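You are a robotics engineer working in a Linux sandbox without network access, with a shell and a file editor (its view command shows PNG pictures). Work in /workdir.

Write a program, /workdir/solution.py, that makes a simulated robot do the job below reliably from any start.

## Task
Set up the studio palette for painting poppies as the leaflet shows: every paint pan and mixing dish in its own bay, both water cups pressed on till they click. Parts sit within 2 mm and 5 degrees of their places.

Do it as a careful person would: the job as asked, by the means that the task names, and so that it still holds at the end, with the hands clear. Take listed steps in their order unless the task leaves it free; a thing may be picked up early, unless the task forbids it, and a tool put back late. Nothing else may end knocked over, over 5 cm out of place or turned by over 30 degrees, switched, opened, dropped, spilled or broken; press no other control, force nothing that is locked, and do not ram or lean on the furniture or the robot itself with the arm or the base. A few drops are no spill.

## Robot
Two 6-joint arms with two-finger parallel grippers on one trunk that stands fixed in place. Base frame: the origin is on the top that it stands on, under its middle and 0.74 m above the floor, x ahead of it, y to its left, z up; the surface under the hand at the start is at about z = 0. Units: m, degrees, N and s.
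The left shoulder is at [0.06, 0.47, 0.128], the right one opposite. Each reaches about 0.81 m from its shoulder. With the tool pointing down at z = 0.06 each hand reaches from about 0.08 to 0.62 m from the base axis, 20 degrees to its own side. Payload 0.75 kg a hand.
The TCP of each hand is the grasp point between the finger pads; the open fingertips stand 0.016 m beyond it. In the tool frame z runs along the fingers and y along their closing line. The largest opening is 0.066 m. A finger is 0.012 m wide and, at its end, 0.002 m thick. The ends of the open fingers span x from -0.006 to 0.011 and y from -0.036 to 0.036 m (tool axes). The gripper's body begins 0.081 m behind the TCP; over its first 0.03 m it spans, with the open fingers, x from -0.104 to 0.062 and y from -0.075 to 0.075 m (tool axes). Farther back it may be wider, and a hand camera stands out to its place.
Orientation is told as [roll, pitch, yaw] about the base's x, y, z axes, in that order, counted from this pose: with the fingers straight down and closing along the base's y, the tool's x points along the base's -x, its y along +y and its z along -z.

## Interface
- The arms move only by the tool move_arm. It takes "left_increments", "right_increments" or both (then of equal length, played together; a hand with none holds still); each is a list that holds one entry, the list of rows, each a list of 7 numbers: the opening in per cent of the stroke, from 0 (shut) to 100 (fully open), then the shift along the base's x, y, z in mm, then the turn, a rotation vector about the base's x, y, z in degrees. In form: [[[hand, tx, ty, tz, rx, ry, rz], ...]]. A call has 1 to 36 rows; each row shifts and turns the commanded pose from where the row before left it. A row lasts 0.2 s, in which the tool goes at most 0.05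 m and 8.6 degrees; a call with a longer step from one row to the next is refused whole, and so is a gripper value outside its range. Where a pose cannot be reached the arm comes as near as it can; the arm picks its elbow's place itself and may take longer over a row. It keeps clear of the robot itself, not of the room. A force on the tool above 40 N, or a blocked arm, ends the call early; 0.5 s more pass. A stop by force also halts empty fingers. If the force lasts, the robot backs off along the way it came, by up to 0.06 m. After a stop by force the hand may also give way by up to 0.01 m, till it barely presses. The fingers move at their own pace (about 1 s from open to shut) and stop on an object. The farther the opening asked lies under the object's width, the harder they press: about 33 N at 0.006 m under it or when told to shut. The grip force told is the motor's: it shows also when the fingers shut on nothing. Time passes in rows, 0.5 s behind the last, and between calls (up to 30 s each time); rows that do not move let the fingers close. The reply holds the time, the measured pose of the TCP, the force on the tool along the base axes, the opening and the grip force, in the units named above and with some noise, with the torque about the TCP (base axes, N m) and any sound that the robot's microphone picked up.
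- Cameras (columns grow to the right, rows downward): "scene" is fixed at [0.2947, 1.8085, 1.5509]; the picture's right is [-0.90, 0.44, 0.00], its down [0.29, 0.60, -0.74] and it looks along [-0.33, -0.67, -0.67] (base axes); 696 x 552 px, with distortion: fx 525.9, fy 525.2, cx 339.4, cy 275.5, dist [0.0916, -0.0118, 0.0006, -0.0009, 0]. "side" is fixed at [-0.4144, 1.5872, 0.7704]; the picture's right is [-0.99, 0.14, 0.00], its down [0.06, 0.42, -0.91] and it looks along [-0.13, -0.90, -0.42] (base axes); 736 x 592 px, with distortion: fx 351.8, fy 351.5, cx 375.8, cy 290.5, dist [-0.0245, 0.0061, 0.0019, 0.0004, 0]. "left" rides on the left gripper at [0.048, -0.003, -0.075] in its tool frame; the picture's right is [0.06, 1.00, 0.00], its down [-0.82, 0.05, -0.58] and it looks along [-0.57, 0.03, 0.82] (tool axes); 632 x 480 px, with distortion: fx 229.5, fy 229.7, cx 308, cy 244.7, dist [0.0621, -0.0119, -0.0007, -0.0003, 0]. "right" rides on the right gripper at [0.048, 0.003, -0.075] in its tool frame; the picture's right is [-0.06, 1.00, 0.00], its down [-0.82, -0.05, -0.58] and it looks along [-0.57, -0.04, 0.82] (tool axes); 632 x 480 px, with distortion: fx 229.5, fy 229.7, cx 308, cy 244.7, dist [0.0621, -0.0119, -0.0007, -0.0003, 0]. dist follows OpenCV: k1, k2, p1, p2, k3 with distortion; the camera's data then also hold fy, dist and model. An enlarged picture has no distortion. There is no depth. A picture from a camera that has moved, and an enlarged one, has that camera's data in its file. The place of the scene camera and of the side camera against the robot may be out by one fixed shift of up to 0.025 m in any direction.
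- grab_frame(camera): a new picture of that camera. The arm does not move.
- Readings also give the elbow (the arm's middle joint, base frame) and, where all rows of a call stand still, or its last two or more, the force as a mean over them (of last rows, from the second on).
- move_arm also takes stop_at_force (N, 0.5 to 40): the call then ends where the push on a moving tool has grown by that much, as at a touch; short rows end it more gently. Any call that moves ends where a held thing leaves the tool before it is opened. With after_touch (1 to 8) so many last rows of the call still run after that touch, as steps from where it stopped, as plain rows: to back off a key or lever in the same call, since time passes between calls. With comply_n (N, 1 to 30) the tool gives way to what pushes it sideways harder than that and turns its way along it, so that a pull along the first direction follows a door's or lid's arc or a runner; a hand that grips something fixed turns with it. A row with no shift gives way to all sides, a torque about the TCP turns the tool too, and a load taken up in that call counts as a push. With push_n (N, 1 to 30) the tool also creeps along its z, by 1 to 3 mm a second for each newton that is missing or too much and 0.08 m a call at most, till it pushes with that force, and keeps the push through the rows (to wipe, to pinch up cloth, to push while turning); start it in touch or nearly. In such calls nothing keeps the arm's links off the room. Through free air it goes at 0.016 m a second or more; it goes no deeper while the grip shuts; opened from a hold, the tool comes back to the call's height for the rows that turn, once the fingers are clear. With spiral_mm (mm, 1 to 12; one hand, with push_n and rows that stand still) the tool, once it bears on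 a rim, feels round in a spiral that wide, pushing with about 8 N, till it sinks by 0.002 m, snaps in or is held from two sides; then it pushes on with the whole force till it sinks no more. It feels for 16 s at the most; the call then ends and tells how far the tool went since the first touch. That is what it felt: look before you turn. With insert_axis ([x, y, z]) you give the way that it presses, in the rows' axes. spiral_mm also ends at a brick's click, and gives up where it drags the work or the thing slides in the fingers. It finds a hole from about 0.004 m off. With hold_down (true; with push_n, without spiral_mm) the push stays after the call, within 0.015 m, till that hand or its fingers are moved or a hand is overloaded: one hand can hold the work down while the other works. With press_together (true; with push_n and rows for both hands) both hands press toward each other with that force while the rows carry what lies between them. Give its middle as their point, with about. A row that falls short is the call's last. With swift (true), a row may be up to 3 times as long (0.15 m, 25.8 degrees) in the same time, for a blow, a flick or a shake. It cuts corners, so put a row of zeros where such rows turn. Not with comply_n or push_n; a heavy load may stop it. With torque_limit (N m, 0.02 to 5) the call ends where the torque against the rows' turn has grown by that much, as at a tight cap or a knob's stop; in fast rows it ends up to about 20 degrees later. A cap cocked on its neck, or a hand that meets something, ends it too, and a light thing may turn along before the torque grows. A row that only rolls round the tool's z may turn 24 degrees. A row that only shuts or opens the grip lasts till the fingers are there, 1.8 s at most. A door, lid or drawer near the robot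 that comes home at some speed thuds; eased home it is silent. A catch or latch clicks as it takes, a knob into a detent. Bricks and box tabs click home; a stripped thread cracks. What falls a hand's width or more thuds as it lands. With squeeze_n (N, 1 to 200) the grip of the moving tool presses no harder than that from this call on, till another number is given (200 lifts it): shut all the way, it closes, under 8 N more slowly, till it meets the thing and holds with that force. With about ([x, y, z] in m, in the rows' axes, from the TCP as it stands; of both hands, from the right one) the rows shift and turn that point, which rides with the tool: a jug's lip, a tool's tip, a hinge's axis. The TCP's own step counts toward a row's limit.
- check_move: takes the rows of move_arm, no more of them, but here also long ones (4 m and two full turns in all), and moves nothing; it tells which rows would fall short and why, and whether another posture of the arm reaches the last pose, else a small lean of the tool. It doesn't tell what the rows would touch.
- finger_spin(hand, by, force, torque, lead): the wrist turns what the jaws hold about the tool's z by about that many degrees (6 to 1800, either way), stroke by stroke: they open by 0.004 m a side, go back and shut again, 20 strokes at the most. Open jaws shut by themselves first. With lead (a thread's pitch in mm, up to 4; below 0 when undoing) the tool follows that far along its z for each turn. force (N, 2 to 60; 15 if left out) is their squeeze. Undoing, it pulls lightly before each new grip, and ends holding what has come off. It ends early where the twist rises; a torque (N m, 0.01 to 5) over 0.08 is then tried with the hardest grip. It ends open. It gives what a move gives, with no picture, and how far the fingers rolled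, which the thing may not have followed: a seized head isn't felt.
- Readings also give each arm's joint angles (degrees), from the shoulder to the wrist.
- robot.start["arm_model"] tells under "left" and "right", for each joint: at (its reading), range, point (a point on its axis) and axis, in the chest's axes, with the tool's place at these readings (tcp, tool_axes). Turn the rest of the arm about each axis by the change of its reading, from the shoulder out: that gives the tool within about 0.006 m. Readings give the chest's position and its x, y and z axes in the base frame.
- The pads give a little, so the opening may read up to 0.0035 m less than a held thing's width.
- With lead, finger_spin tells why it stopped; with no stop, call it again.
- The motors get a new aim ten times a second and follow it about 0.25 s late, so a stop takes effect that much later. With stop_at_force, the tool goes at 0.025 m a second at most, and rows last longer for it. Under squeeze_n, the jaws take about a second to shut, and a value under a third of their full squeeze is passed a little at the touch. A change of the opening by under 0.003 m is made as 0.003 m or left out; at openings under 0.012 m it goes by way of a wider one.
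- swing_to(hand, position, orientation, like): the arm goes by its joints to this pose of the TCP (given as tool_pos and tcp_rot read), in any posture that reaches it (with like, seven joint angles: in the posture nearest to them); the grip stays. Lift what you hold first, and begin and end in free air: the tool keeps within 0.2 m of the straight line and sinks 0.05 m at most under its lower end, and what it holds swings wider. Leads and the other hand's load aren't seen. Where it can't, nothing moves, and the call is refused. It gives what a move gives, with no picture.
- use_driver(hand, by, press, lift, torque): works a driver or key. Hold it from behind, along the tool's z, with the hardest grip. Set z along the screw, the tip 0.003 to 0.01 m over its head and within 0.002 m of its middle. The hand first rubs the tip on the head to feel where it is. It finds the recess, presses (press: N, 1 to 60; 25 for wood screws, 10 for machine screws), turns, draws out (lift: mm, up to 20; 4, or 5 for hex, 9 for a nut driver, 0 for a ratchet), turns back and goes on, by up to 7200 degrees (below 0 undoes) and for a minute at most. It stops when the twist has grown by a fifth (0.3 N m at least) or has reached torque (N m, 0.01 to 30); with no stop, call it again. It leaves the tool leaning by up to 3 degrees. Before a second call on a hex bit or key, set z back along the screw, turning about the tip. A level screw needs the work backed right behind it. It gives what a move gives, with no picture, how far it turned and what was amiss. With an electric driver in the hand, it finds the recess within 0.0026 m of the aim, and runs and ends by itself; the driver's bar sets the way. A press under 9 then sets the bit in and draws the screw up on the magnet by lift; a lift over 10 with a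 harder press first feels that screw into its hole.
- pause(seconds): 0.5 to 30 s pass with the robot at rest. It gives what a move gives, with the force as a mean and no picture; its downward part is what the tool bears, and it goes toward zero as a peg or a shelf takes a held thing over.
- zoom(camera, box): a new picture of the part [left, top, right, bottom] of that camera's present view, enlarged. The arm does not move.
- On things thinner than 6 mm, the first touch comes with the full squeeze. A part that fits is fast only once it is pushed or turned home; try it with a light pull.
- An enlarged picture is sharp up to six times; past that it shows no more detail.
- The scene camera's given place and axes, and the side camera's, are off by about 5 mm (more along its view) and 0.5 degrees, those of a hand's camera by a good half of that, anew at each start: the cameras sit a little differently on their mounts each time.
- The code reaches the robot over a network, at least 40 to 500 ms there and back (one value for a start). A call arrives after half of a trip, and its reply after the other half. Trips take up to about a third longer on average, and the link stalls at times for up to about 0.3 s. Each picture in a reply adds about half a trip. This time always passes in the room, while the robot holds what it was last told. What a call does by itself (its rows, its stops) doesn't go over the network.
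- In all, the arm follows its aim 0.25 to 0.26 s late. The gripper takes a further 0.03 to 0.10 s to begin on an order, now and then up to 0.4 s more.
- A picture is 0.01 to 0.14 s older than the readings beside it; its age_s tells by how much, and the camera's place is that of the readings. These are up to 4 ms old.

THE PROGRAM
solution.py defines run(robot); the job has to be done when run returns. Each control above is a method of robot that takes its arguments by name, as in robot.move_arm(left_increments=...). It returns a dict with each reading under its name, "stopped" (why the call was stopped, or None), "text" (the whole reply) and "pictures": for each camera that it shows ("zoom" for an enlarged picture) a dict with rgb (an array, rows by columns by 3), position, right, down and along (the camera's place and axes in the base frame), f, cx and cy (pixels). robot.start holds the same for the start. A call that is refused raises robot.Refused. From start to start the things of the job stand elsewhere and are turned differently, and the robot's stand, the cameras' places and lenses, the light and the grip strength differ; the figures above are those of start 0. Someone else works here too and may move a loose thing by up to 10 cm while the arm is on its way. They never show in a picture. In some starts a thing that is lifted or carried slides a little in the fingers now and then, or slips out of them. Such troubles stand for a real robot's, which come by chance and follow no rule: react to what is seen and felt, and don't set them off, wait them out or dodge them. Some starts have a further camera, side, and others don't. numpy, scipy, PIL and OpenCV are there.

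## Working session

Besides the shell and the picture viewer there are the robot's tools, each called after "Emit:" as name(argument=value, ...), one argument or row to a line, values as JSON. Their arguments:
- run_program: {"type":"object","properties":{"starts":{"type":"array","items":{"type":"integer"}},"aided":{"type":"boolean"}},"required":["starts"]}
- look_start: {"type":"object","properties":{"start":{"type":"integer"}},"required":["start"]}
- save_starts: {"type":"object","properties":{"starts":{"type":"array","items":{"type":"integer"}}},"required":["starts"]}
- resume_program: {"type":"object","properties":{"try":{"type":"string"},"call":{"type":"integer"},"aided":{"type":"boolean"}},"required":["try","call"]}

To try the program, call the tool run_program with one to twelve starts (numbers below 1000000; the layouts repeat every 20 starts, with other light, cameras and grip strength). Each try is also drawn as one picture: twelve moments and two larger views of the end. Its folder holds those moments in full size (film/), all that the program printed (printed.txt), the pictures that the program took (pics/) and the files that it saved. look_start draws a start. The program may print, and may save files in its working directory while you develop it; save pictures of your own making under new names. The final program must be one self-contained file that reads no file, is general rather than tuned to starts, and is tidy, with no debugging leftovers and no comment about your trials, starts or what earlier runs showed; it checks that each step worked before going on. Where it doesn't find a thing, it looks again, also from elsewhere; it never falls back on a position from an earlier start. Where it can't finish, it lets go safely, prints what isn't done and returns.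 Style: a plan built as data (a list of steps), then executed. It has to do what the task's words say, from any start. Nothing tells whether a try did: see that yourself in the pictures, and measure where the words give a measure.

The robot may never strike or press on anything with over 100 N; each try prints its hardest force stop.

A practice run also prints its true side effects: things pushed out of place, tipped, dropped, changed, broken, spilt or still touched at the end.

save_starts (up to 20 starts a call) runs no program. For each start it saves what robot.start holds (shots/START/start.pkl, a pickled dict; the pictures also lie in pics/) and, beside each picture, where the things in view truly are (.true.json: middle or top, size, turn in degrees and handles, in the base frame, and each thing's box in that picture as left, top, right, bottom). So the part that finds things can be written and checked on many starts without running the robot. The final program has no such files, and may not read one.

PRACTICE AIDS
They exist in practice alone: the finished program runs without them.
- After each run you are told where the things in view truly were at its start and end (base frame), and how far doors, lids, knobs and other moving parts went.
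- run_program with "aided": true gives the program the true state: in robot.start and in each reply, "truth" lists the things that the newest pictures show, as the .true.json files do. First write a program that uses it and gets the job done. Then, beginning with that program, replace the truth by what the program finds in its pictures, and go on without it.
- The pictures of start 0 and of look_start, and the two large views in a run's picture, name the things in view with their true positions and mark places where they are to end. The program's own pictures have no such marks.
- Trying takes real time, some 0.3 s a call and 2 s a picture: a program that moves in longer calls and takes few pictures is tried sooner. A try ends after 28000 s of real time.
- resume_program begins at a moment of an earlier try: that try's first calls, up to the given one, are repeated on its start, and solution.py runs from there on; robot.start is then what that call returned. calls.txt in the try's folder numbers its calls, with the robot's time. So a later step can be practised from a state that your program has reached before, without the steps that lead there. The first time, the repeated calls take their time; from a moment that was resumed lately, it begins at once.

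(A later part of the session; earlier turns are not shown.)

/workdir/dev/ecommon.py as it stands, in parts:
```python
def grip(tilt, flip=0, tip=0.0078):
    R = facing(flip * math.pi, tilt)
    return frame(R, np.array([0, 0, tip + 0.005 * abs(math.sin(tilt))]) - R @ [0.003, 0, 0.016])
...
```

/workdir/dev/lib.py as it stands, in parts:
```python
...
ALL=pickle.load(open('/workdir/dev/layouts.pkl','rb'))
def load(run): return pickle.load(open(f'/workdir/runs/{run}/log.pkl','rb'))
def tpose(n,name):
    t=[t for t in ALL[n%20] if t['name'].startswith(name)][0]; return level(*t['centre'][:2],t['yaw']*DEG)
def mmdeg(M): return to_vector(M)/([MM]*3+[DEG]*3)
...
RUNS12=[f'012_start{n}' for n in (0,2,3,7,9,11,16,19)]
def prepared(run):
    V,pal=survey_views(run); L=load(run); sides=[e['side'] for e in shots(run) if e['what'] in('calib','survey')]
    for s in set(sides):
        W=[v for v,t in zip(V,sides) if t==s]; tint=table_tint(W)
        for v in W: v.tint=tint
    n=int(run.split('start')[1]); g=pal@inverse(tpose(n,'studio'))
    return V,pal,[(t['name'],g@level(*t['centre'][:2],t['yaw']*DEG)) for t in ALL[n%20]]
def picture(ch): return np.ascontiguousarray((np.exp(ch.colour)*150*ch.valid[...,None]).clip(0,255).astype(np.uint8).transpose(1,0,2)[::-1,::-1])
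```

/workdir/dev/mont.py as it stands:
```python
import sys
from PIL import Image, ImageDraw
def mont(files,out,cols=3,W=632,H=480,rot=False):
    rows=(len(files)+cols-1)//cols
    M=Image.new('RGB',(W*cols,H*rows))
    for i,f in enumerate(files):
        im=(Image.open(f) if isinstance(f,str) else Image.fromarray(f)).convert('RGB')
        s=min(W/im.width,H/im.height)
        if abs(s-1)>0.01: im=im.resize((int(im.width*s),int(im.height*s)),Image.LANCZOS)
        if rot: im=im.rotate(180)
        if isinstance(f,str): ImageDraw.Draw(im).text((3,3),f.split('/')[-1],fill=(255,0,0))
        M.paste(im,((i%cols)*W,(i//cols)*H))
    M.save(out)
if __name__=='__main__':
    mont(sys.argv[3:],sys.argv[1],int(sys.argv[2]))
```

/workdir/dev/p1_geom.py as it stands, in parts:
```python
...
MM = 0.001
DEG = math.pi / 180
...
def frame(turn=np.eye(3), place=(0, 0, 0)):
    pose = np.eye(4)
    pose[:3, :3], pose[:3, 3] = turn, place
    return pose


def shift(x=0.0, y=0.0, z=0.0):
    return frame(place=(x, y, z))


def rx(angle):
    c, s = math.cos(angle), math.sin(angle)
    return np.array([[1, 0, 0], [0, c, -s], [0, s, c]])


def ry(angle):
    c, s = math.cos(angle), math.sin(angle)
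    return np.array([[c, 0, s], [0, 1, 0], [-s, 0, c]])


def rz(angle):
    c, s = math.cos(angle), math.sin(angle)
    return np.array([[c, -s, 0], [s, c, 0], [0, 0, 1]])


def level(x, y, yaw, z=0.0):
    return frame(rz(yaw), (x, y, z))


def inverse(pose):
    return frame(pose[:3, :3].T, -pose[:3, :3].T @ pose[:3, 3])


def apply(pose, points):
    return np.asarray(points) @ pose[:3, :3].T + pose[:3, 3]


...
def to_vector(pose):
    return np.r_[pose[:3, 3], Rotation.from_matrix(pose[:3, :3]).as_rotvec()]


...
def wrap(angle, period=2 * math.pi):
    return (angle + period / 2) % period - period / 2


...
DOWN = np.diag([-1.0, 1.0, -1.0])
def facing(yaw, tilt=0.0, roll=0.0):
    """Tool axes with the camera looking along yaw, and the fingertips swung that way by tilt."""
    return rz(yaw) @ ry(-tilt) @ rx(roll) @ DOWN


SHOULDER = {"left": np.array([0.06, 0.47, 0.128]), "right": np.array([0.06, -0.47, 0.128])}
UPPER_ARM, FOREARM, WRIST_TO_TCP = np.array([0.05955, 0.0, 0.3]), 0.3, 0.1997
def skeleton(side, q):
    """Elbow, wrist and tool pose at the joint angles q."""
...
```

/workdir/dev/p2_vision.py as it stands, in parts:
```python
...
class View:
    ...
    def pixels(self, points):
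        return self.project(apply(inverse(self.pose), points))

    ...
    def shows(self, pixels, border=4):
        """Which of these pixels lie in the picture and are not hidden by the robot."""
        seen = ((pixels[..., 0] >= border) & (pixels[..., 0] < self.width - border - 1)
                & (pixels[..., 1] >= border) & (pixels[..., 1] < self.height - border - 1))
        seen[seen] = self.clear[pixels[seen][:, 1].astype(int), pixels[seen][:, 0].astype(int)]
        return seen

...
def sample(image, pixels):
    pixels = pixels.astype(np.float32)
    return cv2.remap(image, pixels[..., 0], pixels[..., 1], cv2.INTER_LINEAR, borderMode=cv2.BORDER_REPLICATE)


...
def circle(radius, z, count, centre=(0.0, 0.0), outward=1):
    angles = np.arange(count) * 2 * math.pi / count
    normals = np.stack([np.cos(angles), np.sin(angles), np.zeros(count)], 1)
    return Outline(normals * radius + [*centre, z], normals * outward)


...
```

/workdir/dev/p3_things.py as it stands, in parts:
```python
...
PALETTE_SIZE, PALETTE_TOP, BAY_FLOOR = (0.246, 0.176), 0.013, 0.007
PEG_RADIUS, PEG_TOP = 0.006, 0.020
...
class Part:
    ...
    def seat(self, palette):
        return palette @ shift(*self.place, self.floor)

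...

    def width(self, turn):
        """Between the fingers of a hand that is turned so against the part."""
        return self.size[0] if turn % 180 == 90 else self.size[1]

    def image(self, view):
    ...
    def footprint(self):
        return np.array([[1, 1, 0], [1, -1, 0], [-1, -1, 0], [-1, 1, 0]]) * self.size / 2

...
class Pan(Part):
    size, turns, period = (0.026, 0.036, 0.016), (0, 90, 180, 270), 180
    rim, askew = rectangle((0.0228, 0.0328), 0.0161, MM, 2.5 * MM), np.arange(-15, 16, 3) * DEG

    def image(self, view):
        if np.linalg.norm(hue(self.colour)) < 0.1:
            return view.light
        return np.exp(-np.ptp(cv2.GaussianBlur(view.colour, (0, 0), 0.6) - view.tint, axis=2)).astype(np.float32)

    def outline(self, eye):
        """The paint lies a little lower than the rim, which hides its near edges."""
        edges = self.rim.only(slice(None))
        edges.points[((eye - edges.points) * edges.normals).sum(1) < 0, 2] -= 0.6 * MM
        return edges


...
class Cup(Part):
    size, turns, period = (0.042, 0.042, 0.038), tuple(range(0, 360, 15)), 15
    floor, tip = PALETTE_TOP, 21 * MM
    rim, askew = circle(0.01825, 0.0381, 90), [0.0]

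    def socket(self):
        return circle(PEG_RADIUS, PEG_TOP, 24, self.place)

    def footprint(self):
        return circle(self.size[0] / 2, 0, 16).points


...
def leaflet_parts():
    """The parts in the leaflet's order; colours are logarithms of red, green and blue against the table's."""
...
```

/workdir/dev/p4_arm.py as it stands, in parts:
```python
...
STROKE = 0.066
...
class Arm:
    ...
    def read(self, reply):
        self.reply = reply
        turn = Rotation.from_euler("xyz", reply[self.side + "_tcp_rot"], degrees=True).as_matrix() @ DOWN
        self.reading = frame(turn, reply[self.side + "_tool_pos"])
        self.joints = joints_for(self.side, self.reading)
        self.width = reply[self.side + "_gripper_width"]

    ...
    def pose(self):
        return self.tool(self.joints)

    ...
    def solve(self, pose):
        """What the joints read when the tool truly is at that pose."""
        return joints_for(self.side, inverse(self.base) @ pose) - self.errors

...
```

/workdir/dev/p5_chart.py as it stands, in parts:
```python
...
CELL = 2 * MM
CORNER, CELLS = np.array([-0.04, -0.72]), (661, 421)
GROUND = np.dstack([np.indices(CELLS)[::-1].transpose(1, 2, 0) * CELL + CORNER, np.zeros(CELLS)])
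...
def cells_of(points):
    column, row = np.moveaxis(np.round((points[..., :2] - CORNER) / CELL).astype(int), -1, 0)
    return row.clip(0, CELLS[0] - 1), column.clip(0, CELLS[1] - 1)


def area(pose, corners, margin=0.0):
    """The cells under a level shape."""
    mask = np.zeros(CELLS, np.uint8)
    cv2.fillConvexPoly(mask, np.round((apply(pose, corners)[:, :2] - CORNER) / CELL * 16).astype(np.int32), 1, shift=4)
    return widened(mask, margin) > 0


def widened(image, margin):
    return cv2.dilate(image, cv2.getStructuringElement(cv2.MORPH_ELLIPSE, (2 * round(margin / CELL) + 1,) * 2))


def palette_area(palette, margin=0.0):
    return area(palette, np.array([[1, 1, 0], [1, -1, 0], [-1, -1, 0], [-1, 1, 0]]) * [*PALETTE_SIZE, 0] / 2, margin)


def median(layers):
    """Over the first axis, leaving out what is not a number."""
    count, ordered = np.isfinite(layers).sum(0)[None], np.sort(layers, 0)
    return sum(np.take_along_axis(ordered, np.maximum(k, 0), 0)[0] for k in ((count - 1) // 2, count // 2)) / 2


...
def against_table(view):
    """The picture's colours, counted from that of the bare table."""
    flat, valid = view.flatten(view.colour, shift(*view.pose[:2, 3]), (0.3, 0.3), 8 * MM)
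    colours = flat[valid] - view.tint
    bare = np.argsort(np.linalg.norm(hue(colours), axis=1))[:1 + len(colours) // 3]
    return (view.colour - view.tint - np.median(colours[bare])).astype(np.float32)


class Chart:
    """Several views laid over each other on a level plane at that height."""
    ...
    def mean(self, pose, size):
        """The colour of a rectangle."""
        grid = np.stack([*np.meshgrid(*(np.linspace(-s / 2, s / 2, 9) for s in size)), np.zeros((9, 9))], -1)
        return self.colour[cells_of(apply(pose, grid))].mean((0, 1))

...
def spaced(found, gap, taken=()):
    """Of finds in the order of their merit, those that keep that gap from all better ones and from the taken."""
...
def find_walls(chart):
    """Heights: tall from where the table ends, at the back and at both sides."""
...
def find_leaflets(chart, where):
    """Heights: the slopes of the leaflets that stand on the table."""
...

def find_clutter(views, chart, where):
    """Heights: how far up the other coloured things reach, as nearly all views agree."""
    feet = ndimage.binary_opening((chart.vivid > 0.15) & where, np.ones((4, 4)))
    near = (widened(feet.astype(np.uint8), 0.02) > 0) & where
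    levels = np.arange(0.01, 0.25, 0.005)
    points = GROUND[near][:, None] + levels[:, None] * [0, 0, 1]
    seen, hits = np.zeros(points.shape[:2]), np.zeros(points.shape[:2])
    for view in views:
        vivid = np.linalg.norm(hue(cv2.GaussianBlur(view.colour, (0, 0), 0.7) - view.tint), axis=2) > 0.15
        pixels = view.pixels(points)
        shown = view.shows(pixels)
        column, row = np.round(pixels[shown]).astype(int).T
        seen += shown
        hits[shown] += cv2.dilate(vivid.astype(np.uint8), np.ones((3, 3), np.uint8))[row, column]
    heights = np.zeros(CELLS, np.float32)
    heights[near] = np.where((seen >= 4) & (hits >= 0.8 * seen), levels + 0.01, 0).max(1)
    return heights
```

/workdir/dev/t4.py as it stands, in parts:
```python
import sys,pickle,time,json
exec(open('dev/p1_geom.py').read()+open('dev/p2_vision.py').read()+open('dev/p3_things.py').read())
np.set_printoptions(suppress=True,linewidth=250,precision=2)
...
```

```bash
cd /workdir; python3 - <<'E'
import re
p='dev/p3_things.py'; s=open(p).read()
s=s.replace('''    def width(self, turn):
        """Between the fingers of a hand that is turned so against the part."""
        return self.size[0] if turn % 180 == 90 else self.size[1]
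''','''    def alike(self, pose):
        """The poses in which it looks the same."""
        return [pose @ level(0, 0, turn * DEG) for turn in range(0, 360, self.period)]
''')
s=s.replace("(0.026, 0.036, 0.016), (0, 90, 180, 270), 180","(0.026, 0.036, 0.016), (0, 90), 180")
s=s.replace("(0.042, 0.042, 0.038), tuple(range(0, 360, 15)), 15","(0.042, 0.042, 0.038), (0,), 15")
open(p,'w').write(s)
E
cat > dev/p6_plan.py <<'E'


# ---------------------------------------------------------------- room to move

JOINT_LIMITS = np.array([[-150, -60, 36, -115, 10, -165], [150, 68, 150, 115, 121, 165]]) * DEG
LONGEST_SPAN = 0.585
TILTS = (-35, -24, -12, 0, 10, 18, 24, 30, 35)
FINGER_GAP, CARRY, HOVER = 5 * MM, 0.03, 0.055
REGRIP = 3.0


class Trouble(Exception):
    """A step did not work."""


class Relief:
    """The heights of all that stands on the table."""

    RINGS = np.array([0, 2, 4, 6, 10, 14, 20, 30, 44, 60]) * MM

    def __init__(self, heights):
        self.heights = heights
        self.layers = np.dstack([widened(heights, ring) for ring in self.RINGS])

    def gaps(self, points):
        """How far each point is from the nearest thing, as far as the widest ring tells."""
        above = points[:, 2:] - self.layers[cells_of(points)]
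        return np.maximum(above, np.r_[0, self.RINGS[:-1]]).min(1).clip(max=self.RINGS[-1])


def block(xs, ys, zs):
    """Points on the edges and faces of a box, given in millimetres."""
    steps = [np.linspace(low, high, 2 + (high - low) // 22) for low, high in (xs, ys, zs)]
    return np.array(list(itertools.product(*steps))) * MM


HAND_BODY = np.r_[block((-19, 17), (-75, 75), (-96, -75)), block((-27, 25), (-75, 75), (-104, -102)),
                  block((38, 59), (-10, 10), (-92, -68)), block((-110, -55), (-21, 21), (-135, -86))]


@functools.cache
def hand_shape(opening):
    """Points on the hand in its tool frame, and how much room each of them needs."""
    fingers = [(0.003 + across * min(0.005 + 0.33 * back, 0.028),
                side * (opening / 2 + outer * min(0.002 + 0.47 * back, 0.03)), 0.016 - back)
               for back in np.array([0, 4, 8, 14, 22, 32, 45, 60, 75]) * MM
               for across, side, outer in itertools.product((-1, 0, 1), (-1, 1), (0, 1))]
    points = np.r_[fingers, HAND_BODY]
    return points, np.clip(1.5 * MM + 0.07 * (0.016 - points[:, 2]), 0, 6 * MM)


def link_gap(side, q, relief):
    """The room left round the forearm and the elbow."""
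    elbow, wrist, tool = skeleton(side, q)
    corner = SHOULDER[side] + rz(q[0]) @ ry(q[1]) @ [0, 0, UPPER_ARM[2]]
    shares = np.linspace(0, 1, 8)[:, None]
    points = np.r_[wrist + shares[:4] * 0.18 * tool[:3, 2], wrist + shares * (elbow - wrist), [corner]]
    return relief.gaps(points).min() - 0.034


def within_limits(q):
    return bool(np.all((q > JOINT_LIMITS[0]) & (q < JOINT_LIMITS[1])))


def strain(arm, pose, relief, opening):
    """How awkward a pose is for the arm: stretched, or close to things. Infinite where it cannot be taken."""
    q = arm.solve(pose)
    if not within_limits(q):
        return math.inf
    points, needs = hand_shape(opening)
    crowding = needs / np.maximum(relief.gaps(apply(pose, points)), 1e-6)
    tips, body = crowding[needs < 3 * MM].max(), crowding[needs >= 3 * MM].max()
    links = 6 * MM / max(link_gap(arm.side, q + arm.errors, relief), 1e-6)
    if max(tips, body, links) > 1:
        return math.inf
    stretched, straight = max(0, (55 * DEG - q[2]) / (15 * DEG)), max(0, (30 * DEG - q[4]) / (20 * DEG))
    return stretched ** 2 + straight ** 2 + 2 * tips ** 2 + 5 * max(body, links) ** 2


def raised(arm, pose, height, pull=0.0):
    """The pose lifted by height, and drawn toward the shoulder by pull or as far as the arm's length asks."""
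    wrist = apply(pose, [0, 0, -WRIST_TO_TCP]) + [0, 0, height] - SHOULDER[arm.side]
    out = math.hypot(wrist[0], wrist[1])
    pull = max(pull, out - math.sqrt(max(LONGEST_SPAN ** 2 - wrist[2] ** 2, 0.01)))
    return shift(*(-pull * wrist[:2] / out), height) @ pose


def arc(side, a, b):
    """Poses from a (left out) to b on which the wrist swings round the shoulder and the hand stays upright."""
    def polar(pose):
        x, y, z = apply(pose, [0, 0, -WRIST_TO_TCP]) - SHOULDER[side]
        bearing = math.atan2(y, x)
        yaw = bearing + wrap(math.atan2(-pose[0, 1], pose[1, 1]) - bearing)
        return np.r_[math.hypot(x, y), bearing, z, yaw, to_vector(frame(rz(-yaw) @ pose[:3, :3] @ DOWN))[3:]]

    start, way = polar(a), polar(b) - polar(a)
    length = np.linalg.norm(way[:3] * [1, start[0] + max(way[0], 0), 1])
    count = max(1, math.ceil(length / 0.025), math.ceil(np.linalg.norm(way[3:]) / (7 * DEG)))
    poses = []
    for k in range(1, count + 1):
        out, bearing, z, yaw, *lean = start + way * k / count
        axes = rz(yaw) @ Rotation.from_rotvec(lean).as_matrix() @ DOWN
        poses.append(frame(axes, SHOULDER[side] + rz(bearing) @ [out, 0, z] + WRIST_TO_TCP * axes[:, 2]))
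    return poses


def route(arm, start, end, relief, opening, load=np.empty((0, 3))):
    """The lowest way between two poses that leaves room round the arm and the points of its load."""
    points = np.r_[hand_shape(opening)[0], load]

    def room(pose):
        q = arm.solve(pose)
        if np.any(q < JOINT_LIMITS[0] - 6 * DEG) or np.any(q > JOINT_LIMITS[1] + 4 * DEG):
            return -1
        return min(relief.gaps(apply(pose, points)).min(), link_gap(arm.side, q + arm.errors, relief))

    ways, wanted = [], min(0.013, room(start) - MM, room(end) - MM)
    for height, pull in itertools.product((-1, 0, 0.025, 0.05, 0.1, 0.15, 0.21), (0, 0.06)):
        top = max(start[2, 3], end[2, 3]) + height
        stops = [start, *(raised(arm, pose, max(0, top - pose[2, 3]), pull) for pose in (start, end)), end]
        poses = [pose for a, b in zip(stops, stops[1:]) for pose in arc(arm.side, a, b)]
        ways.append((min(map(room, poses)), poses))
        if ways[-1][0] >= max(wanted, 4 * MM):
            return poses
    least, poses = max(ways, key=lambda way: way[0])
    if least < min(wanted, 4 * MM):
        raise Trouble("there is no free way for the arm")
    return poses


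class Grip:
    """One way for an arm to hold a part: turned against it, and tilted about the line between the fingers."""

    def __init__(self, arm, part, turn, tilt):
        self.arm, self.tilt = arm, tilt
        self.width = part.size[0] if turn == 90 else part.size[1]
        self.opening = min(STROKE, self.width + 2 * FINGER_GAP)
        axes, low = facing(turn * DEG, tilt * DEG), part.tip + 0.005 * abs(math.sin(tilt * DEG))
        self.tool = frame(axes, [0, 0, low] - axes @ [0.003, 0, 0.016])

    def effort(self, pose, relief, opening):
        """For taking the part up at that pose, or for setting it down."""
        total, tool = 0.8 * (self.tilt / 35) ** 2, pose @ self.tool
        for height, weight in ((0, 1), (CARRY / 2, 0.1), (HOVER, 0.1)):
            if total < math.inf:
                above = raised(self.arm, tool, height) if height == HOVER else shift(z=height) @ tool
                total += weight * strain(self.arm, above, relief, opening)
        return total


def efforts(part, pose, grips, relief, gap=FINGER_GAP):
    """For each grip: the least effort at that pose, and how the part is then thought to be turned."""
    return {grip: min(((grip.effort(alike, relief, min(grip.opening, grip.width + 2 * gap)), alike)
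                       for alike in part.alike(pose)), key=lambda option: option[0]) for grip in grips}


def bare_spots(part, relief):
    """Poses on the bare table where the part could wait, first those that both arms reach well."""
    free = cv2.distanceTransform((relief.heights == 0).astype(np.uint8), cv2.DIST_L2, 5)[::5, ::5] * CELL
    points = GROUND[::5, ::5]
    reach = np.array([np.linalg.norm(points - shoulder, axis=2) for shoulder in SHOULDER.values()])
    fit = (free > np.linalg.norm(part.footprint()[0]) + 0.016) & (points[..., 0] > 0.1) & (reach.min(0) > 0.25)
    merit = (np.minimum(free, 0.07) - reach.max(0))[fit]
    best = [(0, shift(*point)) for point in points[fit][np.argsort(-merit)[:500]]]
    return [spot @ level(0, 0, turn * DEG) for _, spot in spaced(best, 0.055)[:10] for turn in range(0, part.period, 30)]


def onward(part, seat, grips, relief, spots):
    """For each grip: the least effort left till the part is seated, and where to set it down next."""
    best = efforts(part, seat, grips, relief, 3 * MM)
    stops = [efforts(part, spot, grips, relief) for spot in spots]
    for stop in 2 * stops:
        rest = REGRIP + min(stop[grip][0] + best[grip][0] for grip in grips)
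        best.update({grip: (stop[grip][0] + rest, stop[grip][1]) for grip in grips
                     if stop[grip][0] + rest < best[grip][0]})
    return best
E
sed -i '1i import functools' dev/p1_geom.py
cat > dev/offline.py <<'E'
exec(open('/workdir/dev/lib.py').read())
class FakeArm(Arm):
    def __init__(s,side): s.side=side; s.errors=np.zeros(6); s.base=np.eye(4)
def posts():
    h=np.zeros(CELLS,np.float32)
    for c,r,z in POSTS+[(SHOULDER['left'][:2],.115,.012),(SHOULDER['right'][:2],.115,.012),(np.zeros(2),.055,.03)]:
        m=np.linalg.norm(GROUND[...,:2]-c,axis=2)<r; h[m]=np.maximum(h[m],z)
    return h
def wedge(h,L):
    x,y,_=np.moveaxis(apply(inverse(L),GROUND),-1,0); u=(x>0)&(x<.195)&(abs(y)<.212); h[u]=np.minimum(x[u]/math.tan(LEAFLET_LEAN),.27)+MM
def world(n):
    FIX=pickle.load(open('/workdir/dev/fixed.pkl','rb')); T=ALL[n]; parts=leaflet_parts(); pal=tpose(n,'studio')
    h=posts()
    if f'012_start{n}' in FIX: h=np.maximum(h,FIX[f'012_start{n}'][0])
    else:
        wedge(h,tpose(n,'palette leaf')@level(0,-.0965,math.pi/2)); h[GROUND[...,1]<-.6]=TALL; h[GROUND[...,0]>.75]=TALL
    cups=sorted([level(*t['centre'][:2],0) for t in T if 'cup' in t['name']],key=lambda P:P[1,3]); cp=sorted(parts[-2:],key=lambda p:p.seat(pal)[1,3])
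    for p in parts[:-2]: p.pose=tpose(n,p.name.split()[0])
    for p,P in zip(cp,cups): p.pose=P
    return h,pal,parts
def relief_of(h,pal,parts,without):
    h=np.maximum(h,palette_area(pal)*np.float32(PALETTE_TOP))
    for p in parts:
        if isinstance(p,Cup): h=np.maximum(h,area(p.seat(pal),circle(PEG_RADIUS,0,8).points)*np.float32(PEG_TOP))
        if p is not without: h=np.maximum(h,area(p.pose,p.footprint())*np.float32(p.top(p.pose)[2]))
    return Relief(h)
def park(side): return frame(facing(0),(.33,.44 if side=='left' else -.44,.3))
if __name__=='__main__':
  arms=[FakeArm('left'),FakeArm('right')]
  for n in map(int,sys.argv[1:]):
    h,pal,parts=world(n); t0=time.time(); out=[]; at={a:park(a.side) for a in arms}; last=None
    for p in parts:
        o=''
        for k in range(5):
            R=relief_of(h,pal,parts,p); grips=[Grip(a,p,t,l) for a in arms for t in p.turns for l in TILTS]
            here=efforts(p,p.pose,grips,R); nxt=onward(p,p.seat(pal),grips,R,[]); tot=lambda g:here[g][0]+nxt[g][0]
            if min(map(tot,grips))>REGRIP+3: nxt=onward(p,p.seat(pal),grips,R,bare_spots(p,R))
            g=min(grips,key=tot)
            if tot(g)==math.inf: o+=f'FAIL({min(v[0] for v in here.values()):.1f},{min(v[0] for v in nxt.values()):.1f})'; p.pose=p.seat(pal); break
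            a=g.arm; o+=f'{a.side[0].upper()}{g.tilt}'+('n' if g.width<.03 else '')+f'[{tot(g):.0f}]'
            try:
                Rp=relief_of(h,pal,parts,None)
                if last not in (None,a): route(last,at[last],park(last.side),Rp,.046); at[last]=park(last.side)
                route(a,at[a],raised(a,here[g][1]@g.tool,HOVER),Rp,g.opening)
                w=route(a,shift(z=CARRY)@here[g][1]@g.tool,shift(z=CARRY)@nxt[g][1]@g.tool,R,g.width,apply(inverse(g.tool),p.footprint()))
                top=max((P@inverse(g.tool))[2,3] for P in w)
                if top>.08: o+=f'^{top*100:.0f}'
            except Trouble: o+='NOWAY'
            p.pose=nxt[g][1]; at[a]=raised(a,p.pose@g.tool,HOVER); last=a
            if p.pose[2,3]>0: break
        out.append(o)
    print(n,f'{time.time()-t0:.0f}s',' '.join(out),flush=True)
E
(python3 dev/offline.py 0 1 2 3 4 5 6 7 8 9 > v/o1.txt 2>&1 &) ; python3 dev/offline.py 10 11 12 13 14 15 16 17 18 19 > v/o2.txt 2>&1; sleep 20; cat v/o1.txt v/o2.txt
```

```text
0 5s R-24n[2] L0[1] L0[1] R0[5]L0[1] L18[2] R0[1] R0[1] R0[1] L-24[3] R10[2] L0[1] R18[2] L-24[1] R18[1]
1 5s L-12n[2] L18[2] L24[3] R24[3] L0[6]R18[3] R-24[2] L10[2] L0[1] R0[1] R0[1] L0[2] R-12[2] R30[2] R0[1]
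2 7s R0n[1] R18[2] L-12n[6]R0[1] R10[2] R0[1] R0[1] R0[1] R0[1] L0[5]R0[1] R-24[2] R18[2] R-12[2] R0[1] R0[1]
3 4s R0n[1] R18[2] L10[2] L10[2] L0[2] R10n[2] R0[2] L0[1] L0[1] R0[1] L18[2] R10[2] R0[1] R-12[1]
4 7s R0n[1] L0[1] L0[1] R30[3]NOWAY L0[1] R0n[1] R0[1] L0n[5]R0[1] L0[5]R0[1] R0[1] L10[2] R0[1] L10[1] R10[1]
5 5s R0n[5]L-12n[2] L-12[2] L24[2] R30[4] R24[3] R30[3] L10[2] L10[2] L10[2] R0[1] L0[1] R-12[2] L-35[3] R0[1]
6 4s R10n[2] L0[1] L0[1] R-24[4] L0[1] R-12[2] R0[1] L0[1] L10[2] R0[1] L0[1] R0[1] L-12[1] R10[1]
7 9s R-35[4] L-24[2] L-12[2] L10[2] L-12[2] R-12n[6]L0[2] R0[5]L0[1] L0[1] L0[1] L0[1] L10[2] R10[5]L0[1] R0[1] L-24[1]
8 4s L0n[1] L18[3] L-12[2] R-12[2] L-24[3] R-12[2] R10[2] L0[1] L0[1] R0[1] L0[1] R0[1] R0[1] R10[1]
9 4s L30[3] L0[1] L0[2] R10[2] L18[2] R-12[2] R10[2] L0[1] L0[1] R0[1] L0[1] R0[1] L-24[2] R0[1]
10 7s R-35[5] R30[3] L0[6]R18[2] R-12[2] R10[2] R18[2] R10[2] L10[2] L18[2] R0[1] FAIL(inf,1.2) R0[1] R0[1] L-35[2]
11 5s R0n[1] R0[1] R30[3] R0[2] L-12[2] R30n[3] R0[5]L0[2] L0[1] L0[1] R-24[3] L18[2] R10[2] R0[1] L0[1]
12 9s R18[2] L0[5]R10[2] L-35[5] R0[1] R0[1] R0[5]L-12[2] L35[3] L0[1] L0[1] L0[1] L0[7]L-24[3] R10[2] R0[1] L0[1]
13 3s L24n[2] L18[2] L-24[2] R-24[2] L-35[5] R18[2] R-12[2] L0[1] L10[2] R0[1] L0[1] R10[2] R0[1] R10[1]
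14 7s R-35n[5] L-24[3] R18[4] R-12[2] L0n[6]R10[2] L10[2] R0[1] L-12[2] R0[1] R0[1] L-12[2] R0[3] L0[4]R0[1] R0[1]
15 6s R0[5]L0[1] L10[2] L18[2] R30[3]NOWAY R-12[2] R18[2] R10[2] R0[1] L10[2] R0[1] L0[1] R0[1] L-35[3] R0[1]
16 7s R-35[3] L-35[5]NOWAY L0[6]R18[2] R10[2] R30[3] R-12[2] R10[2] L-12[2] L-35n[7]R0[1] R-24[2] L-12[2] R0[2] R0[1] L-35[3]
17 11s L30n[3] L-12[11]R24[7] L0[8]R18[4] R-12[3] R0[3] R10[2] R-12n[5]R0[1] L18[2] R10[2] R0[1] R18[2] R0[1] R10[1] R0[1]
18 7s R0n[5]L-12n[2] L18[3] L24[4] R24[4] L0n[6]R-12[2] R-24[2] R-12[2] R10[2] L10[2] R0[1] L0[1] R10[2] R0[1] L30[2]
19 7s R10n[2] R10[2] L-24[4] R0[1] L-12[2] R35n[4] R0[5]L0[1] L10[2] L0[1] R-24[3] FAIL(inf,1.4) R0[1] R0[1] L0[1]
```

```bash
cd /workdir; cat > dev/t16.py <<'E'
exec(open('/workdir/dev/offline.py').read().split("if __name__")[0])
arms=[FakeArm('left'),FakeArm('right')]
for n,k in ((10,10),(19,10)):
    h,pal,parts=world(n); p=parts[k]
    for q in parts[:k]: q.pose=q.seat(pal)
    R=relief_of(h,pal,parts,p); print(n,mmdeg(p.pose))
    for t in p.turns:
        for l in TILTS:
            g=Grip(arms[0],p,t,l); T=p.pose@g.tool; q=arms[0].solve(T); pts,needs=hand_shape(g.opening); gp=R.gaps(apply(T,pts)); i=np.argmin(gp/needs)
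            print(t,l,np.round(q/DEG),within_limits(q),np.round(pts[i]/MM),round(gp[i]/MM),round(link_gap('left',q,R)/MM))
E
python3 dev/t16.py
```

```text
10 [612. 279.   0.   0.   0.  38.]
0 -35 [-10.  74.  11. -29. 117. -56.] False [-110.  -21. -135.] 0 26
0 -24 [-12.  72.  11. -20. 112. -55.] False [-110.  -21. -135.] 0 26
0 -12 [-15.  70.  11. -10. 106. -55.] False [-110.  -21. -135.] 14 26
0 0 [-19.  58.  34.   0.  88. -57.] False [  25.  -75. -104.] 6 26
0 10 [-22.  51.  49.   9.  76. -62.] True [  25.  -75. -104.] 0 26
0 18 [-25.  47.  57.  17.  69. -68.] True [ 31. -63. -59.] 0 10
0 24 [-27.  45.  61.  24.  64. -73.] True [ 31. -63. -59.] 0 10
0 30 [-29.  44.  66.  32.  61. -80.] True [ 28. -63. -44.] 0 10
0 35 [-30.  44.  69.  38.  59. -86.] True [ 28. -63. -44.] 0 10
180 -35 [-31.  44.  69.  38.  59.  93.] True [-22.  63. -44.] 0 10
180 -24 [-27.  45.  63.  24.  64. 106.] True [-25.  63. -59.] 0 10
180 -12 [-23.  49.  52.  11.  73. 116.] True [-19.  75. -96.] 0 26
180 0 [-19.  57.  37.   0.  86. 123.] True [ -27.   75. -104.] 4 26
180 10 [-16.  70.  11.  -8. 105. 124.] False [-19.  75. -75.] 14 26
180 18 [-14.  71.  11. -15. 109. 124.] False [-19.  75. -75.] 20 26
180 24 [-13.  72.  11. -20. 112. 124.] False [-25.  63. -59.] 30 26
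180 30 [-11.  72.  11. -25. 115. 124.] False [-25.  63. -59.] 30 26
180 35 [-10.  73.  11. -29. 117. 123.] False [  25.   75. -104.] 20 26
19 [502. 384.   0.   0.   0.  -3.]
0 -35 [ -9.  56.  46.  -4. 113.  -7.] True [11. 39.  8.] 2 2
0 -24 [-10.  45.  63.  -3.  96.  -6.] True [ 9. 37. 12.] 0 22
0 -12 [-10.  35.  78.  -2.  79.  -7.] True [ 8. 33. 16.] 0 26
0 0 [-11.  27.  91.   0.  61.  -8.] True [ 8. 33. 16.] 0 10
0 10 [-12.  21. 102.   2.  47. -10.] True [ 8. 33. 16.] 0 -14
0 18 [-12.  18. 109.   5.  35. -13.] True [ 8. 33. 16.] 0 -20
0 24 [-13.  15. 115.   9.  27. -17.] True [ 9. 33. 12.] 0 -24
0 30 [-13.  14. 120.  17.  18. -26.] True [ 9. 33. 12.] 0 -24
0 35 [-14.  13. 124.  35.  11. -44.] True [ 9. 33. 12.] 0 -24
180 -35 [-14.  13. 125.  39.  10. 132.] True [ -3. -33.  12.] 0 -20
180 -24 [-13.  15. 116.   9.  26. 162.] True [ -3. -33.  12.] 0 -24
180 -12 [-12.  20. 105.   3.  43. 169.] False [ -2. -33.  16.] 0 -19
180 0 [-11.  26.  93.   0.  61. 172.] False [ -2. -33.  16.] 0 10
180 10 [-10.  33.  82.  -1.  75. 173.] False [ -2. -33.  16.] 0 26
180 18 [-10.  39.  73.  -2.  87. 173.] False [ -2. -33.  16.] 0 26
180 24 [-10.  44.  65.  -3.  95. 174.] False [ -3. -37.  12.] 0 26
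180 30 [ -9.  49.  56.  -3. 104. 174.] False [ -3. -37.  12.] 0 20
180 35 [ -9.  54.  49.  -4. 112. 173.] False [ -5. -39.   8.] 2 3
```

```bash
cd /workdir; cat > dev/t17.py <<'E'
exec(open('dev/lib.py').read())
FIX=pickle.load(open('dev/fixed.pkl','rb')); ims=[]
for run in ('012_start19','012_start16'):
    V,pal,T=prepared(run); h=FIX[run][0]
    c=np.array([.446,.5,.02]); W=sorted(V,key=lambda v:np.linalg.norm(v.pose[:2,3]-c[:2]))[:4]
    for v in W[:3]:
        p=v.pixels(c).astype(int); x0=np.clip(p[0]-150,0,332); y0=np.clip(p[1]-150,0,180); ims.append(v.rgb[y0:y0+300,x0:x0+300].astype(np.uint8)); print(v.pose[:3,3])
    im=picture(Chart(V,0)); hh=np.ascontiguousarray(h.T[::-1,::-1]); cm=cv2.applyColorMap((hh/.27*255).clip(0,255).astype(np.uint8),cv2.COLORMAP_JET)[...,::-1]; im[hh>0]=(.6*im[hh>0]+.4*cm[hh>0]); ims.append(im[90:260,0:170])
mont(ims,'v/a.png',4,W=450,H=450)
E
python3 dev/t17.py
```

```text
[0.33 0.47 0.39]
[0.39 0.39 0.36]
[0.34 0.32 0.37]
[0.33 0.47 0.39]
[0.39 0.39 0.37]
[0.34 0.32 0.37]
```

View /workdir/v/a.png

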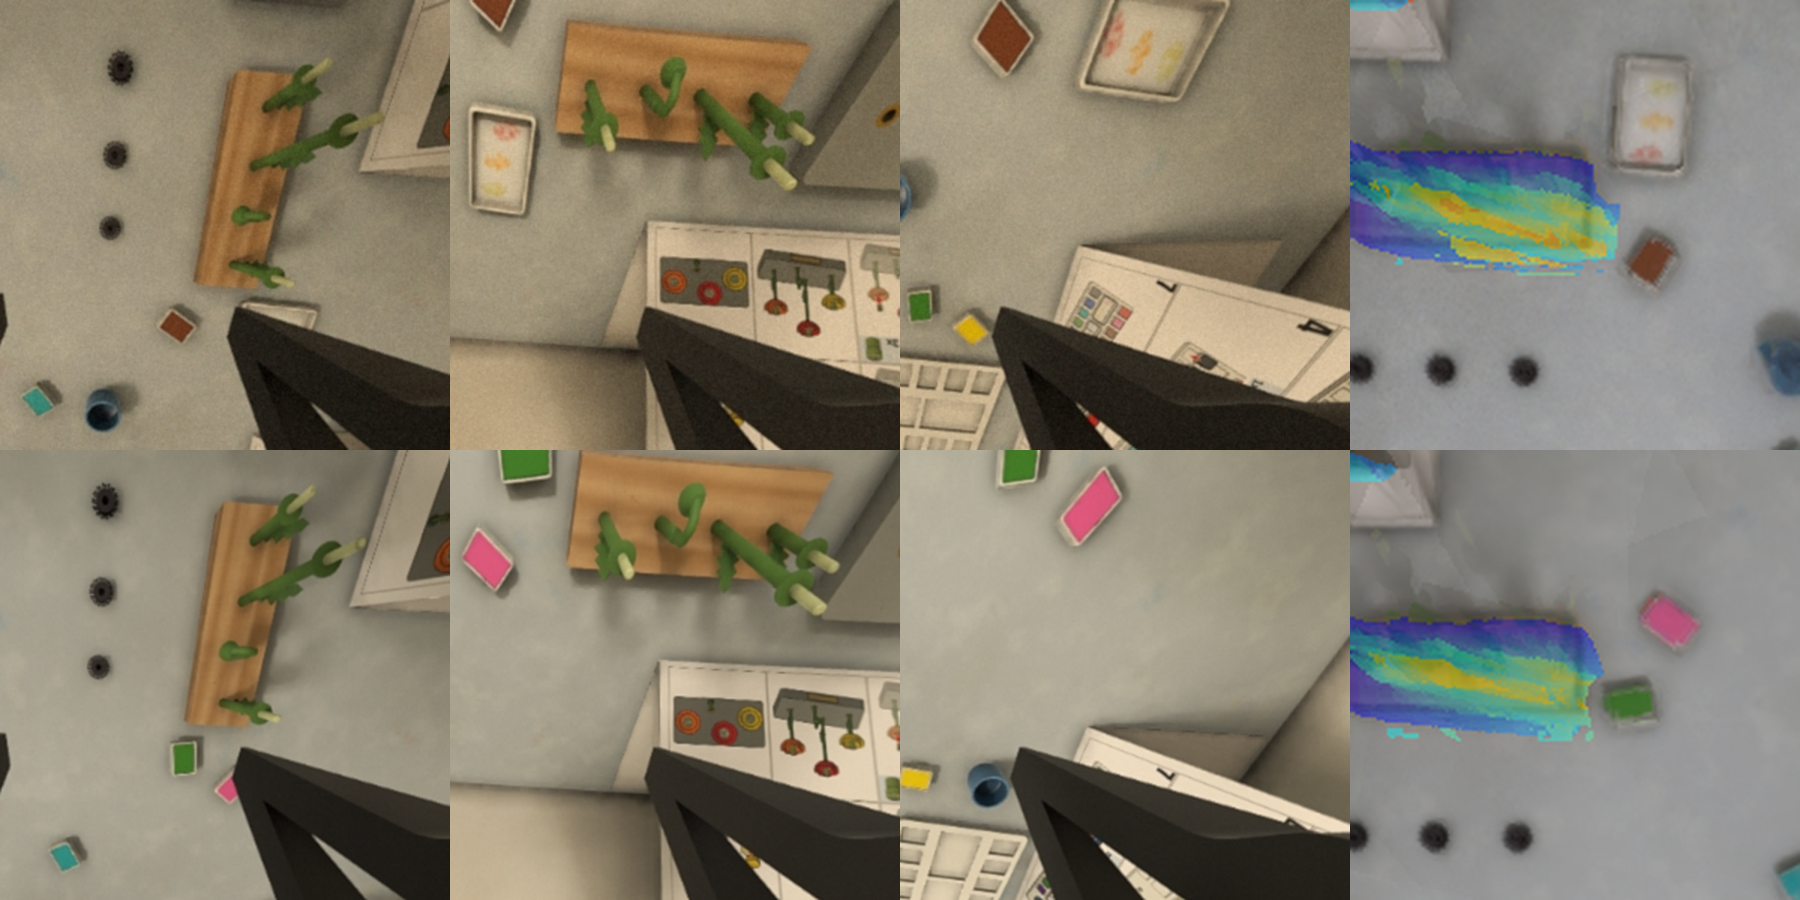

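```bash
cd /workdir; python3 - <<'E'
p='dev/p5_chart.py'; s=open(p).read()
s=s[:s.index('def find_clutter')]+'''def find_clutter(views, chart, where):
    """Heights: how far up the other things reach, which is where nearly all views see the same strong colour."""
    def striking(colour):
        return (np.linalg.norm(hue(colour), axis=-1) > 0.15) | (colour.mean(-1) < -0.9)

    feet = ndimage.binary_opening(striking(chart.colour) & where, np.ones((4, 4)))
    near = (widened(feet.astype(np.uint8), 0.016) > 0) & where
    levels = np.arange(0.012, 0.25, 0.004)
    points, colours = GROUND[near][:, None] + levels[:, None] * [0, 0, 1], []
    for view in views if near.any() else []:
        pixels = view.pixels(points)
        colours.append(np.where(view.shows(pixels)[..., None], sample(against_table(view), pixels), np.nan))
    heights = np.zeros(CELLS, np.float32)
    if colours:
        colours = np.array(colours)
        usual, seen = median(colours), np.isfinite(colours[..., 0]).sum(0)
        agreed = (striking(colours) & (np.linalg.norm(hue(colours - usual), axis=-1) < 0.25)).sum(0)
        heights[near] = np.where((seen >= 4) & (agreed >= 0.85 * seen), levels + 0.006, 0).max(1)
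    return widened(heights, CELL)
'''
open(p,'w').write(s)
E
cat > dev/t17.py <<'E'
exec(open('dev/lib.py').read())
ims=[]; FIX={}
for run in RUNS12:
    V,pal,T=prepared(run); t0=time.time(); low=Chart(V,0); parts=leaflet_parts()
    off=~palette_area(pal,4*MM); fixed=np.maximum(find_walls(low),find_leaflets(low,off)); where=off&(widened(fixed,.01)==0)&(GROUND[...,0]>.2)
    for n,P in T:
        for k,c in (('pan',Pan),('dish',Dish),('cup',Cup)):
            if k in n: where&=~area(P,c('',0,0).footprint(),.015)
    t0=time.time(); h=np.maximum(fixed,find_clutter(V,low,where)); FIX[run]=(h,pal,T); print(run,len(V),time.time()-t0,[(n,round(widened(h,.004)[cells_of(P[:3,3])],3)) for n,P in T if 'stem' in n])
    im=picture(low); hh=np.ascontiguousarray(h.T[::-1,::-1]); cm=cv2.applyColorMap((hh/.2*255).clip(0,255).astype(np.uint8),cv2.COLORMAP_JET)[...,::-1]; im[hh>0]=(.4*im[hh>0]+.6*cm[hh>0]); ims.append(im[70:290,0:220])
pickle.dump(FIX,open('dev/fixed.pkl','wb'))
mont(ims,'v/a.png',4,W=440,H=440)
E
python3 dev/t17.py
```

```text
012_start0 30 2.122957706451416 []
012_start2 30 3.053826093673706 [('long poppy stem', np.float32(0.166))]
012_start3 30 2.206023693084717 []
012_start7 30 2.824321985244751 [('medium poppy stem', np.float32(0.122))]
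012_start9 30 2.4034271240234375 []
012_start11 30 2.0280303955078125 []
012_start16 30 2.5204050540924072 []
012_start19 30 2.754281520843506 [('medium poppy stem', np.float32(0.122))]
```

View /workdir/v/a.png

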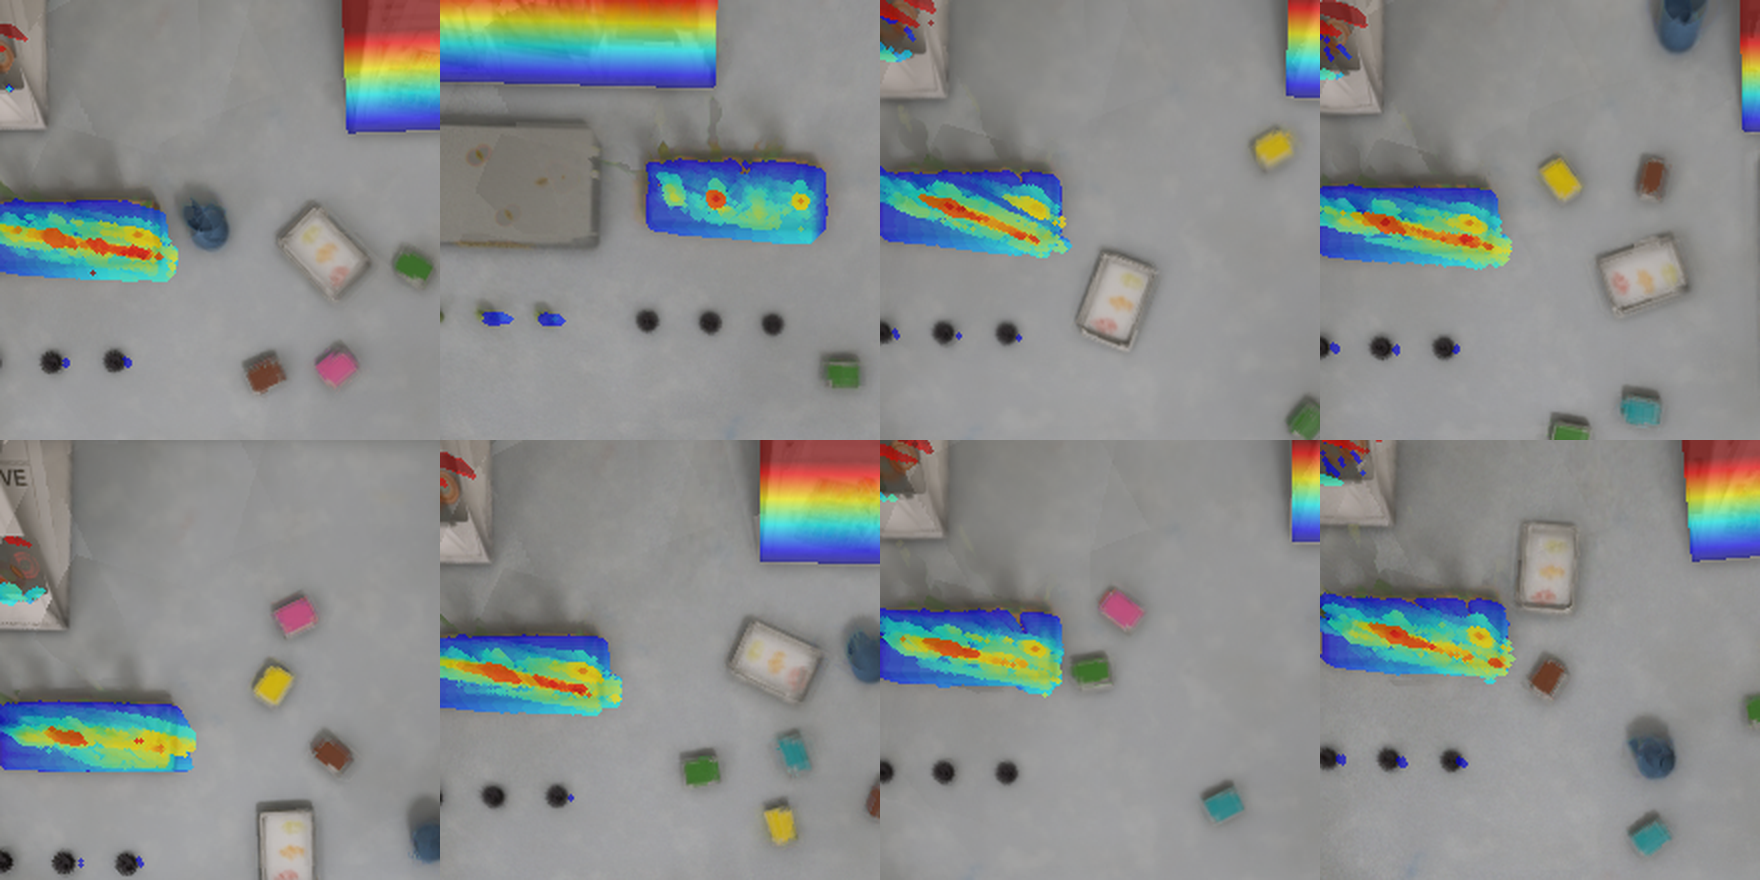

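```bash
cd /workdir; python3 - <<'E'
p='dev/p6_plan.py'; s=open(p).read()
s=s.replace('''    def __init__(self, arm, part, turn, tilt):
        self.arm, self.tilt = arm, tilt
''','''    def __init__(self, arm, part, turn, tilt, along=0.0, roll=0.0):
        self.arm, self.tilt, self.plain = arm, tilt, along == roll == 0
''').replace('''        axes, low = facing(turn * DEG, tilt * DEG), part.tip + 0.005 * abs(math.sin(tilt * DEG))
        self.tool = frame(axes, [0, 0, low] - axes @ [0.003, 0, 0.016])
''','''        axes = rz(turn * DEG) @ rx(roll * DEG) @ facing(0, tilt * DEG)
        tips = rz(turn * DEG) @ [along * part.size[0], 0, part.tip + 0.005 * abs(math.sin(tilt * DEG))]
        self.tool = frame(axes, tips - axes @ [0.003, 0, 0.016])
''')
open(p,'w').write(s)
E
cat > dev/t16.py <<'E'
exec(open('/workdir/dev/offline.py').read().split("if __name__")[0])
arms=[FakeArm('left'),FakeArm('right')]
for n,k in ((10,10),(19,10)):
    h,pal,parts=world(n); p=parts[k]
    for q in parts[:k]: q.pose=q.seat(pal)
    R=relief_of(h,pal,parts,p); print(n,mmdeg(p.pose))
    for al in (0,.25,-.25):
      for ro in (0,6,-6):
        o=sorted((g.effort(p.pose,R,g.opening),t,l) for t in p.turns for l in TILTS for g in [Grip(arms[0],p,t,l,al,ro)])[:2]; print(al,ro,np.round(o,1).tolist())
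for n,k in ((4,3),(15,3),(16,1)):
    h,pal,parts=world(n); p=parts[k]
    for q in parts[:k]: q.pose=q.seat(pal)
    R=relief_of(h,pal,parts,p); grips=[Grip(a,p,t,l) for a in arms for t in p.turns for l in TILTS]
    here=efforts(p,p.pose,grips,R); nxt=onward(p,p.seat(pal),grips,R,[]); g=min(grips,key=lambda g:here[g][0]+nxt[g][0]); a=g.arm
    print(n,np.array([a.solve(P)/DEG for P in arc(a.side,shift(z=.03)@here[g][1]@g.tool,shift(z=.03)@nxt[g][1]@g.tool)])[::2].round())
E
python3 dev/t16.py
```

```text
10 [612. 279.   0.   0.   0.  38.]
0 0 [[inf, 0.0, -35.0], [inf, 0.0, -24.0]]
0 6 [[1.5, 180.0, 0.0], [inf, 0.0, -35.0]]
0 -6 [[1.6, 0.0, 0.0], [5.9, 0.0, 10.0]]
0.25 0 [[6.8, 0.0, 10.0], [inf, 0.0, -35.0]]
0.25 6 [[2.0, 180.0, 10.0], [inf, 0.0, -35.0]]
0.25 -6 [[1.4, 0.0, 10.0], [1.9, 0.0, 0.0]]
-0.25 0 [[inf, 0.0, -35.0], [inf, 0.0, -24.0]]
-0.25 6 [[1.6, 180.0, 0.0], [2.4, 180.0, -12.0]]
-0.25 -6 [[2.8, 0.0, -12.0], [6.2, 0.0, 0.0]]
19 [502. 384.   0.   0.   0.  -3.]
0 0 [[inf, 0.0, -35.0], [inf, 0.0, -24.0]]
0 6 [[inf, 0.0, -35.0], [inf, 0.0, -24.0]]
0 -6 [[inf, 0.0, -35.0], [inf, 0.0, -24.0]]
0.25 0 [[0.7, 0.0, -12.0], [0.8, 0.0, -24.0]]
0.25 6 [[0.8, 0.0, -12.0], [1.0, 0.0, -24.0]]
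0.25 -6 [[0.8, 0.0, -12.0], [0.9, 0.0, -24.0]]
-0.25 0 [[inf, 0.0, -35.0], [inf, 0.0, -24.0]]
-0.25 6 [[inf, 0.0, -35.0], [inf, 0.0, -24.0]]
-0.25 -6 [[inf, 0.0, -35.0], [inf, 0.0, -24.0]]
4 [[ 74.  -8. 140. -23.  70. 145.]
 [ 73.  -0. 131. -27.  68. 136.]
 [ 73.   7. 121. -31.  66. 126.]
 [ 72.  14. 111. -34.  64. 115.]
 [ 71.  21.  99. -34.  62. 103.]
 [ 70.  29.  86. -33.  60.  89.]
 [ 70.  37.  71. -30.  60.  74.]]
15 [[ 88.  -8. 141. -28.  67. 137.]
 [ 84.  -3. 135. -33.  61. 125.]
 [ 79.   1. 129. -37.  55. 113.]
 [ 75.   5. 124. -40.  49.  99.]
 [ 70.  10. 118. -39.  42.  84.]
 [ 66.  14. 111. -34.  36.  66.]
 [ 62.  18. 105. -24.  32.  43.]
 [ 57.  22.  97.  -9.  31.  16.]
 [ 53.  27.  90.   6.  34. -11.]
 [ 48.  32.  81.  17.  40. -33.]
 [ 44.  37.  72.  24.  49. -51.]
 [ 39.  43.  61.  28.  61. -65.]]
16 [[ -19.   40.   67.   12.  100. -157.]
 [ -20.   41.   66.   17.   98. -145.]
 [ -22.   42.   64.   22.   95. -134.]
 [ -23.   42.   63.   26.   90. -123.]
 [ -24.   43.   62.   29.   85. -112.]
 [ -25.   44.   60.   30.   80. -101.]
 [ -27.   44.   59.   31.   74.  -90.]
 [ -28.   45.   57.   30.   69.  -78.]
 [ -29.   46.   56.   28.   64.  -66.]
 [ -30.   47.   54.   24.   59.  -53.]
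 [ -31.   47.   53.   19.   55.  -40.]
 [ -33.   48.   51.   12.   53.  -25.]
 [ -34.   49.   49.    5.   52.   -9.]
 [ -35.   50.   48.   -3.   53.    7.]
 [ -36.   51.   46.  -11.   55.   22.]
 [ -38.   52.   44.  -17.   59.   36.]
 [ -39.   53.   41.  -22.   64.   49.]
 [ -40.   54.   39.  -26.   70.   60.]]
```

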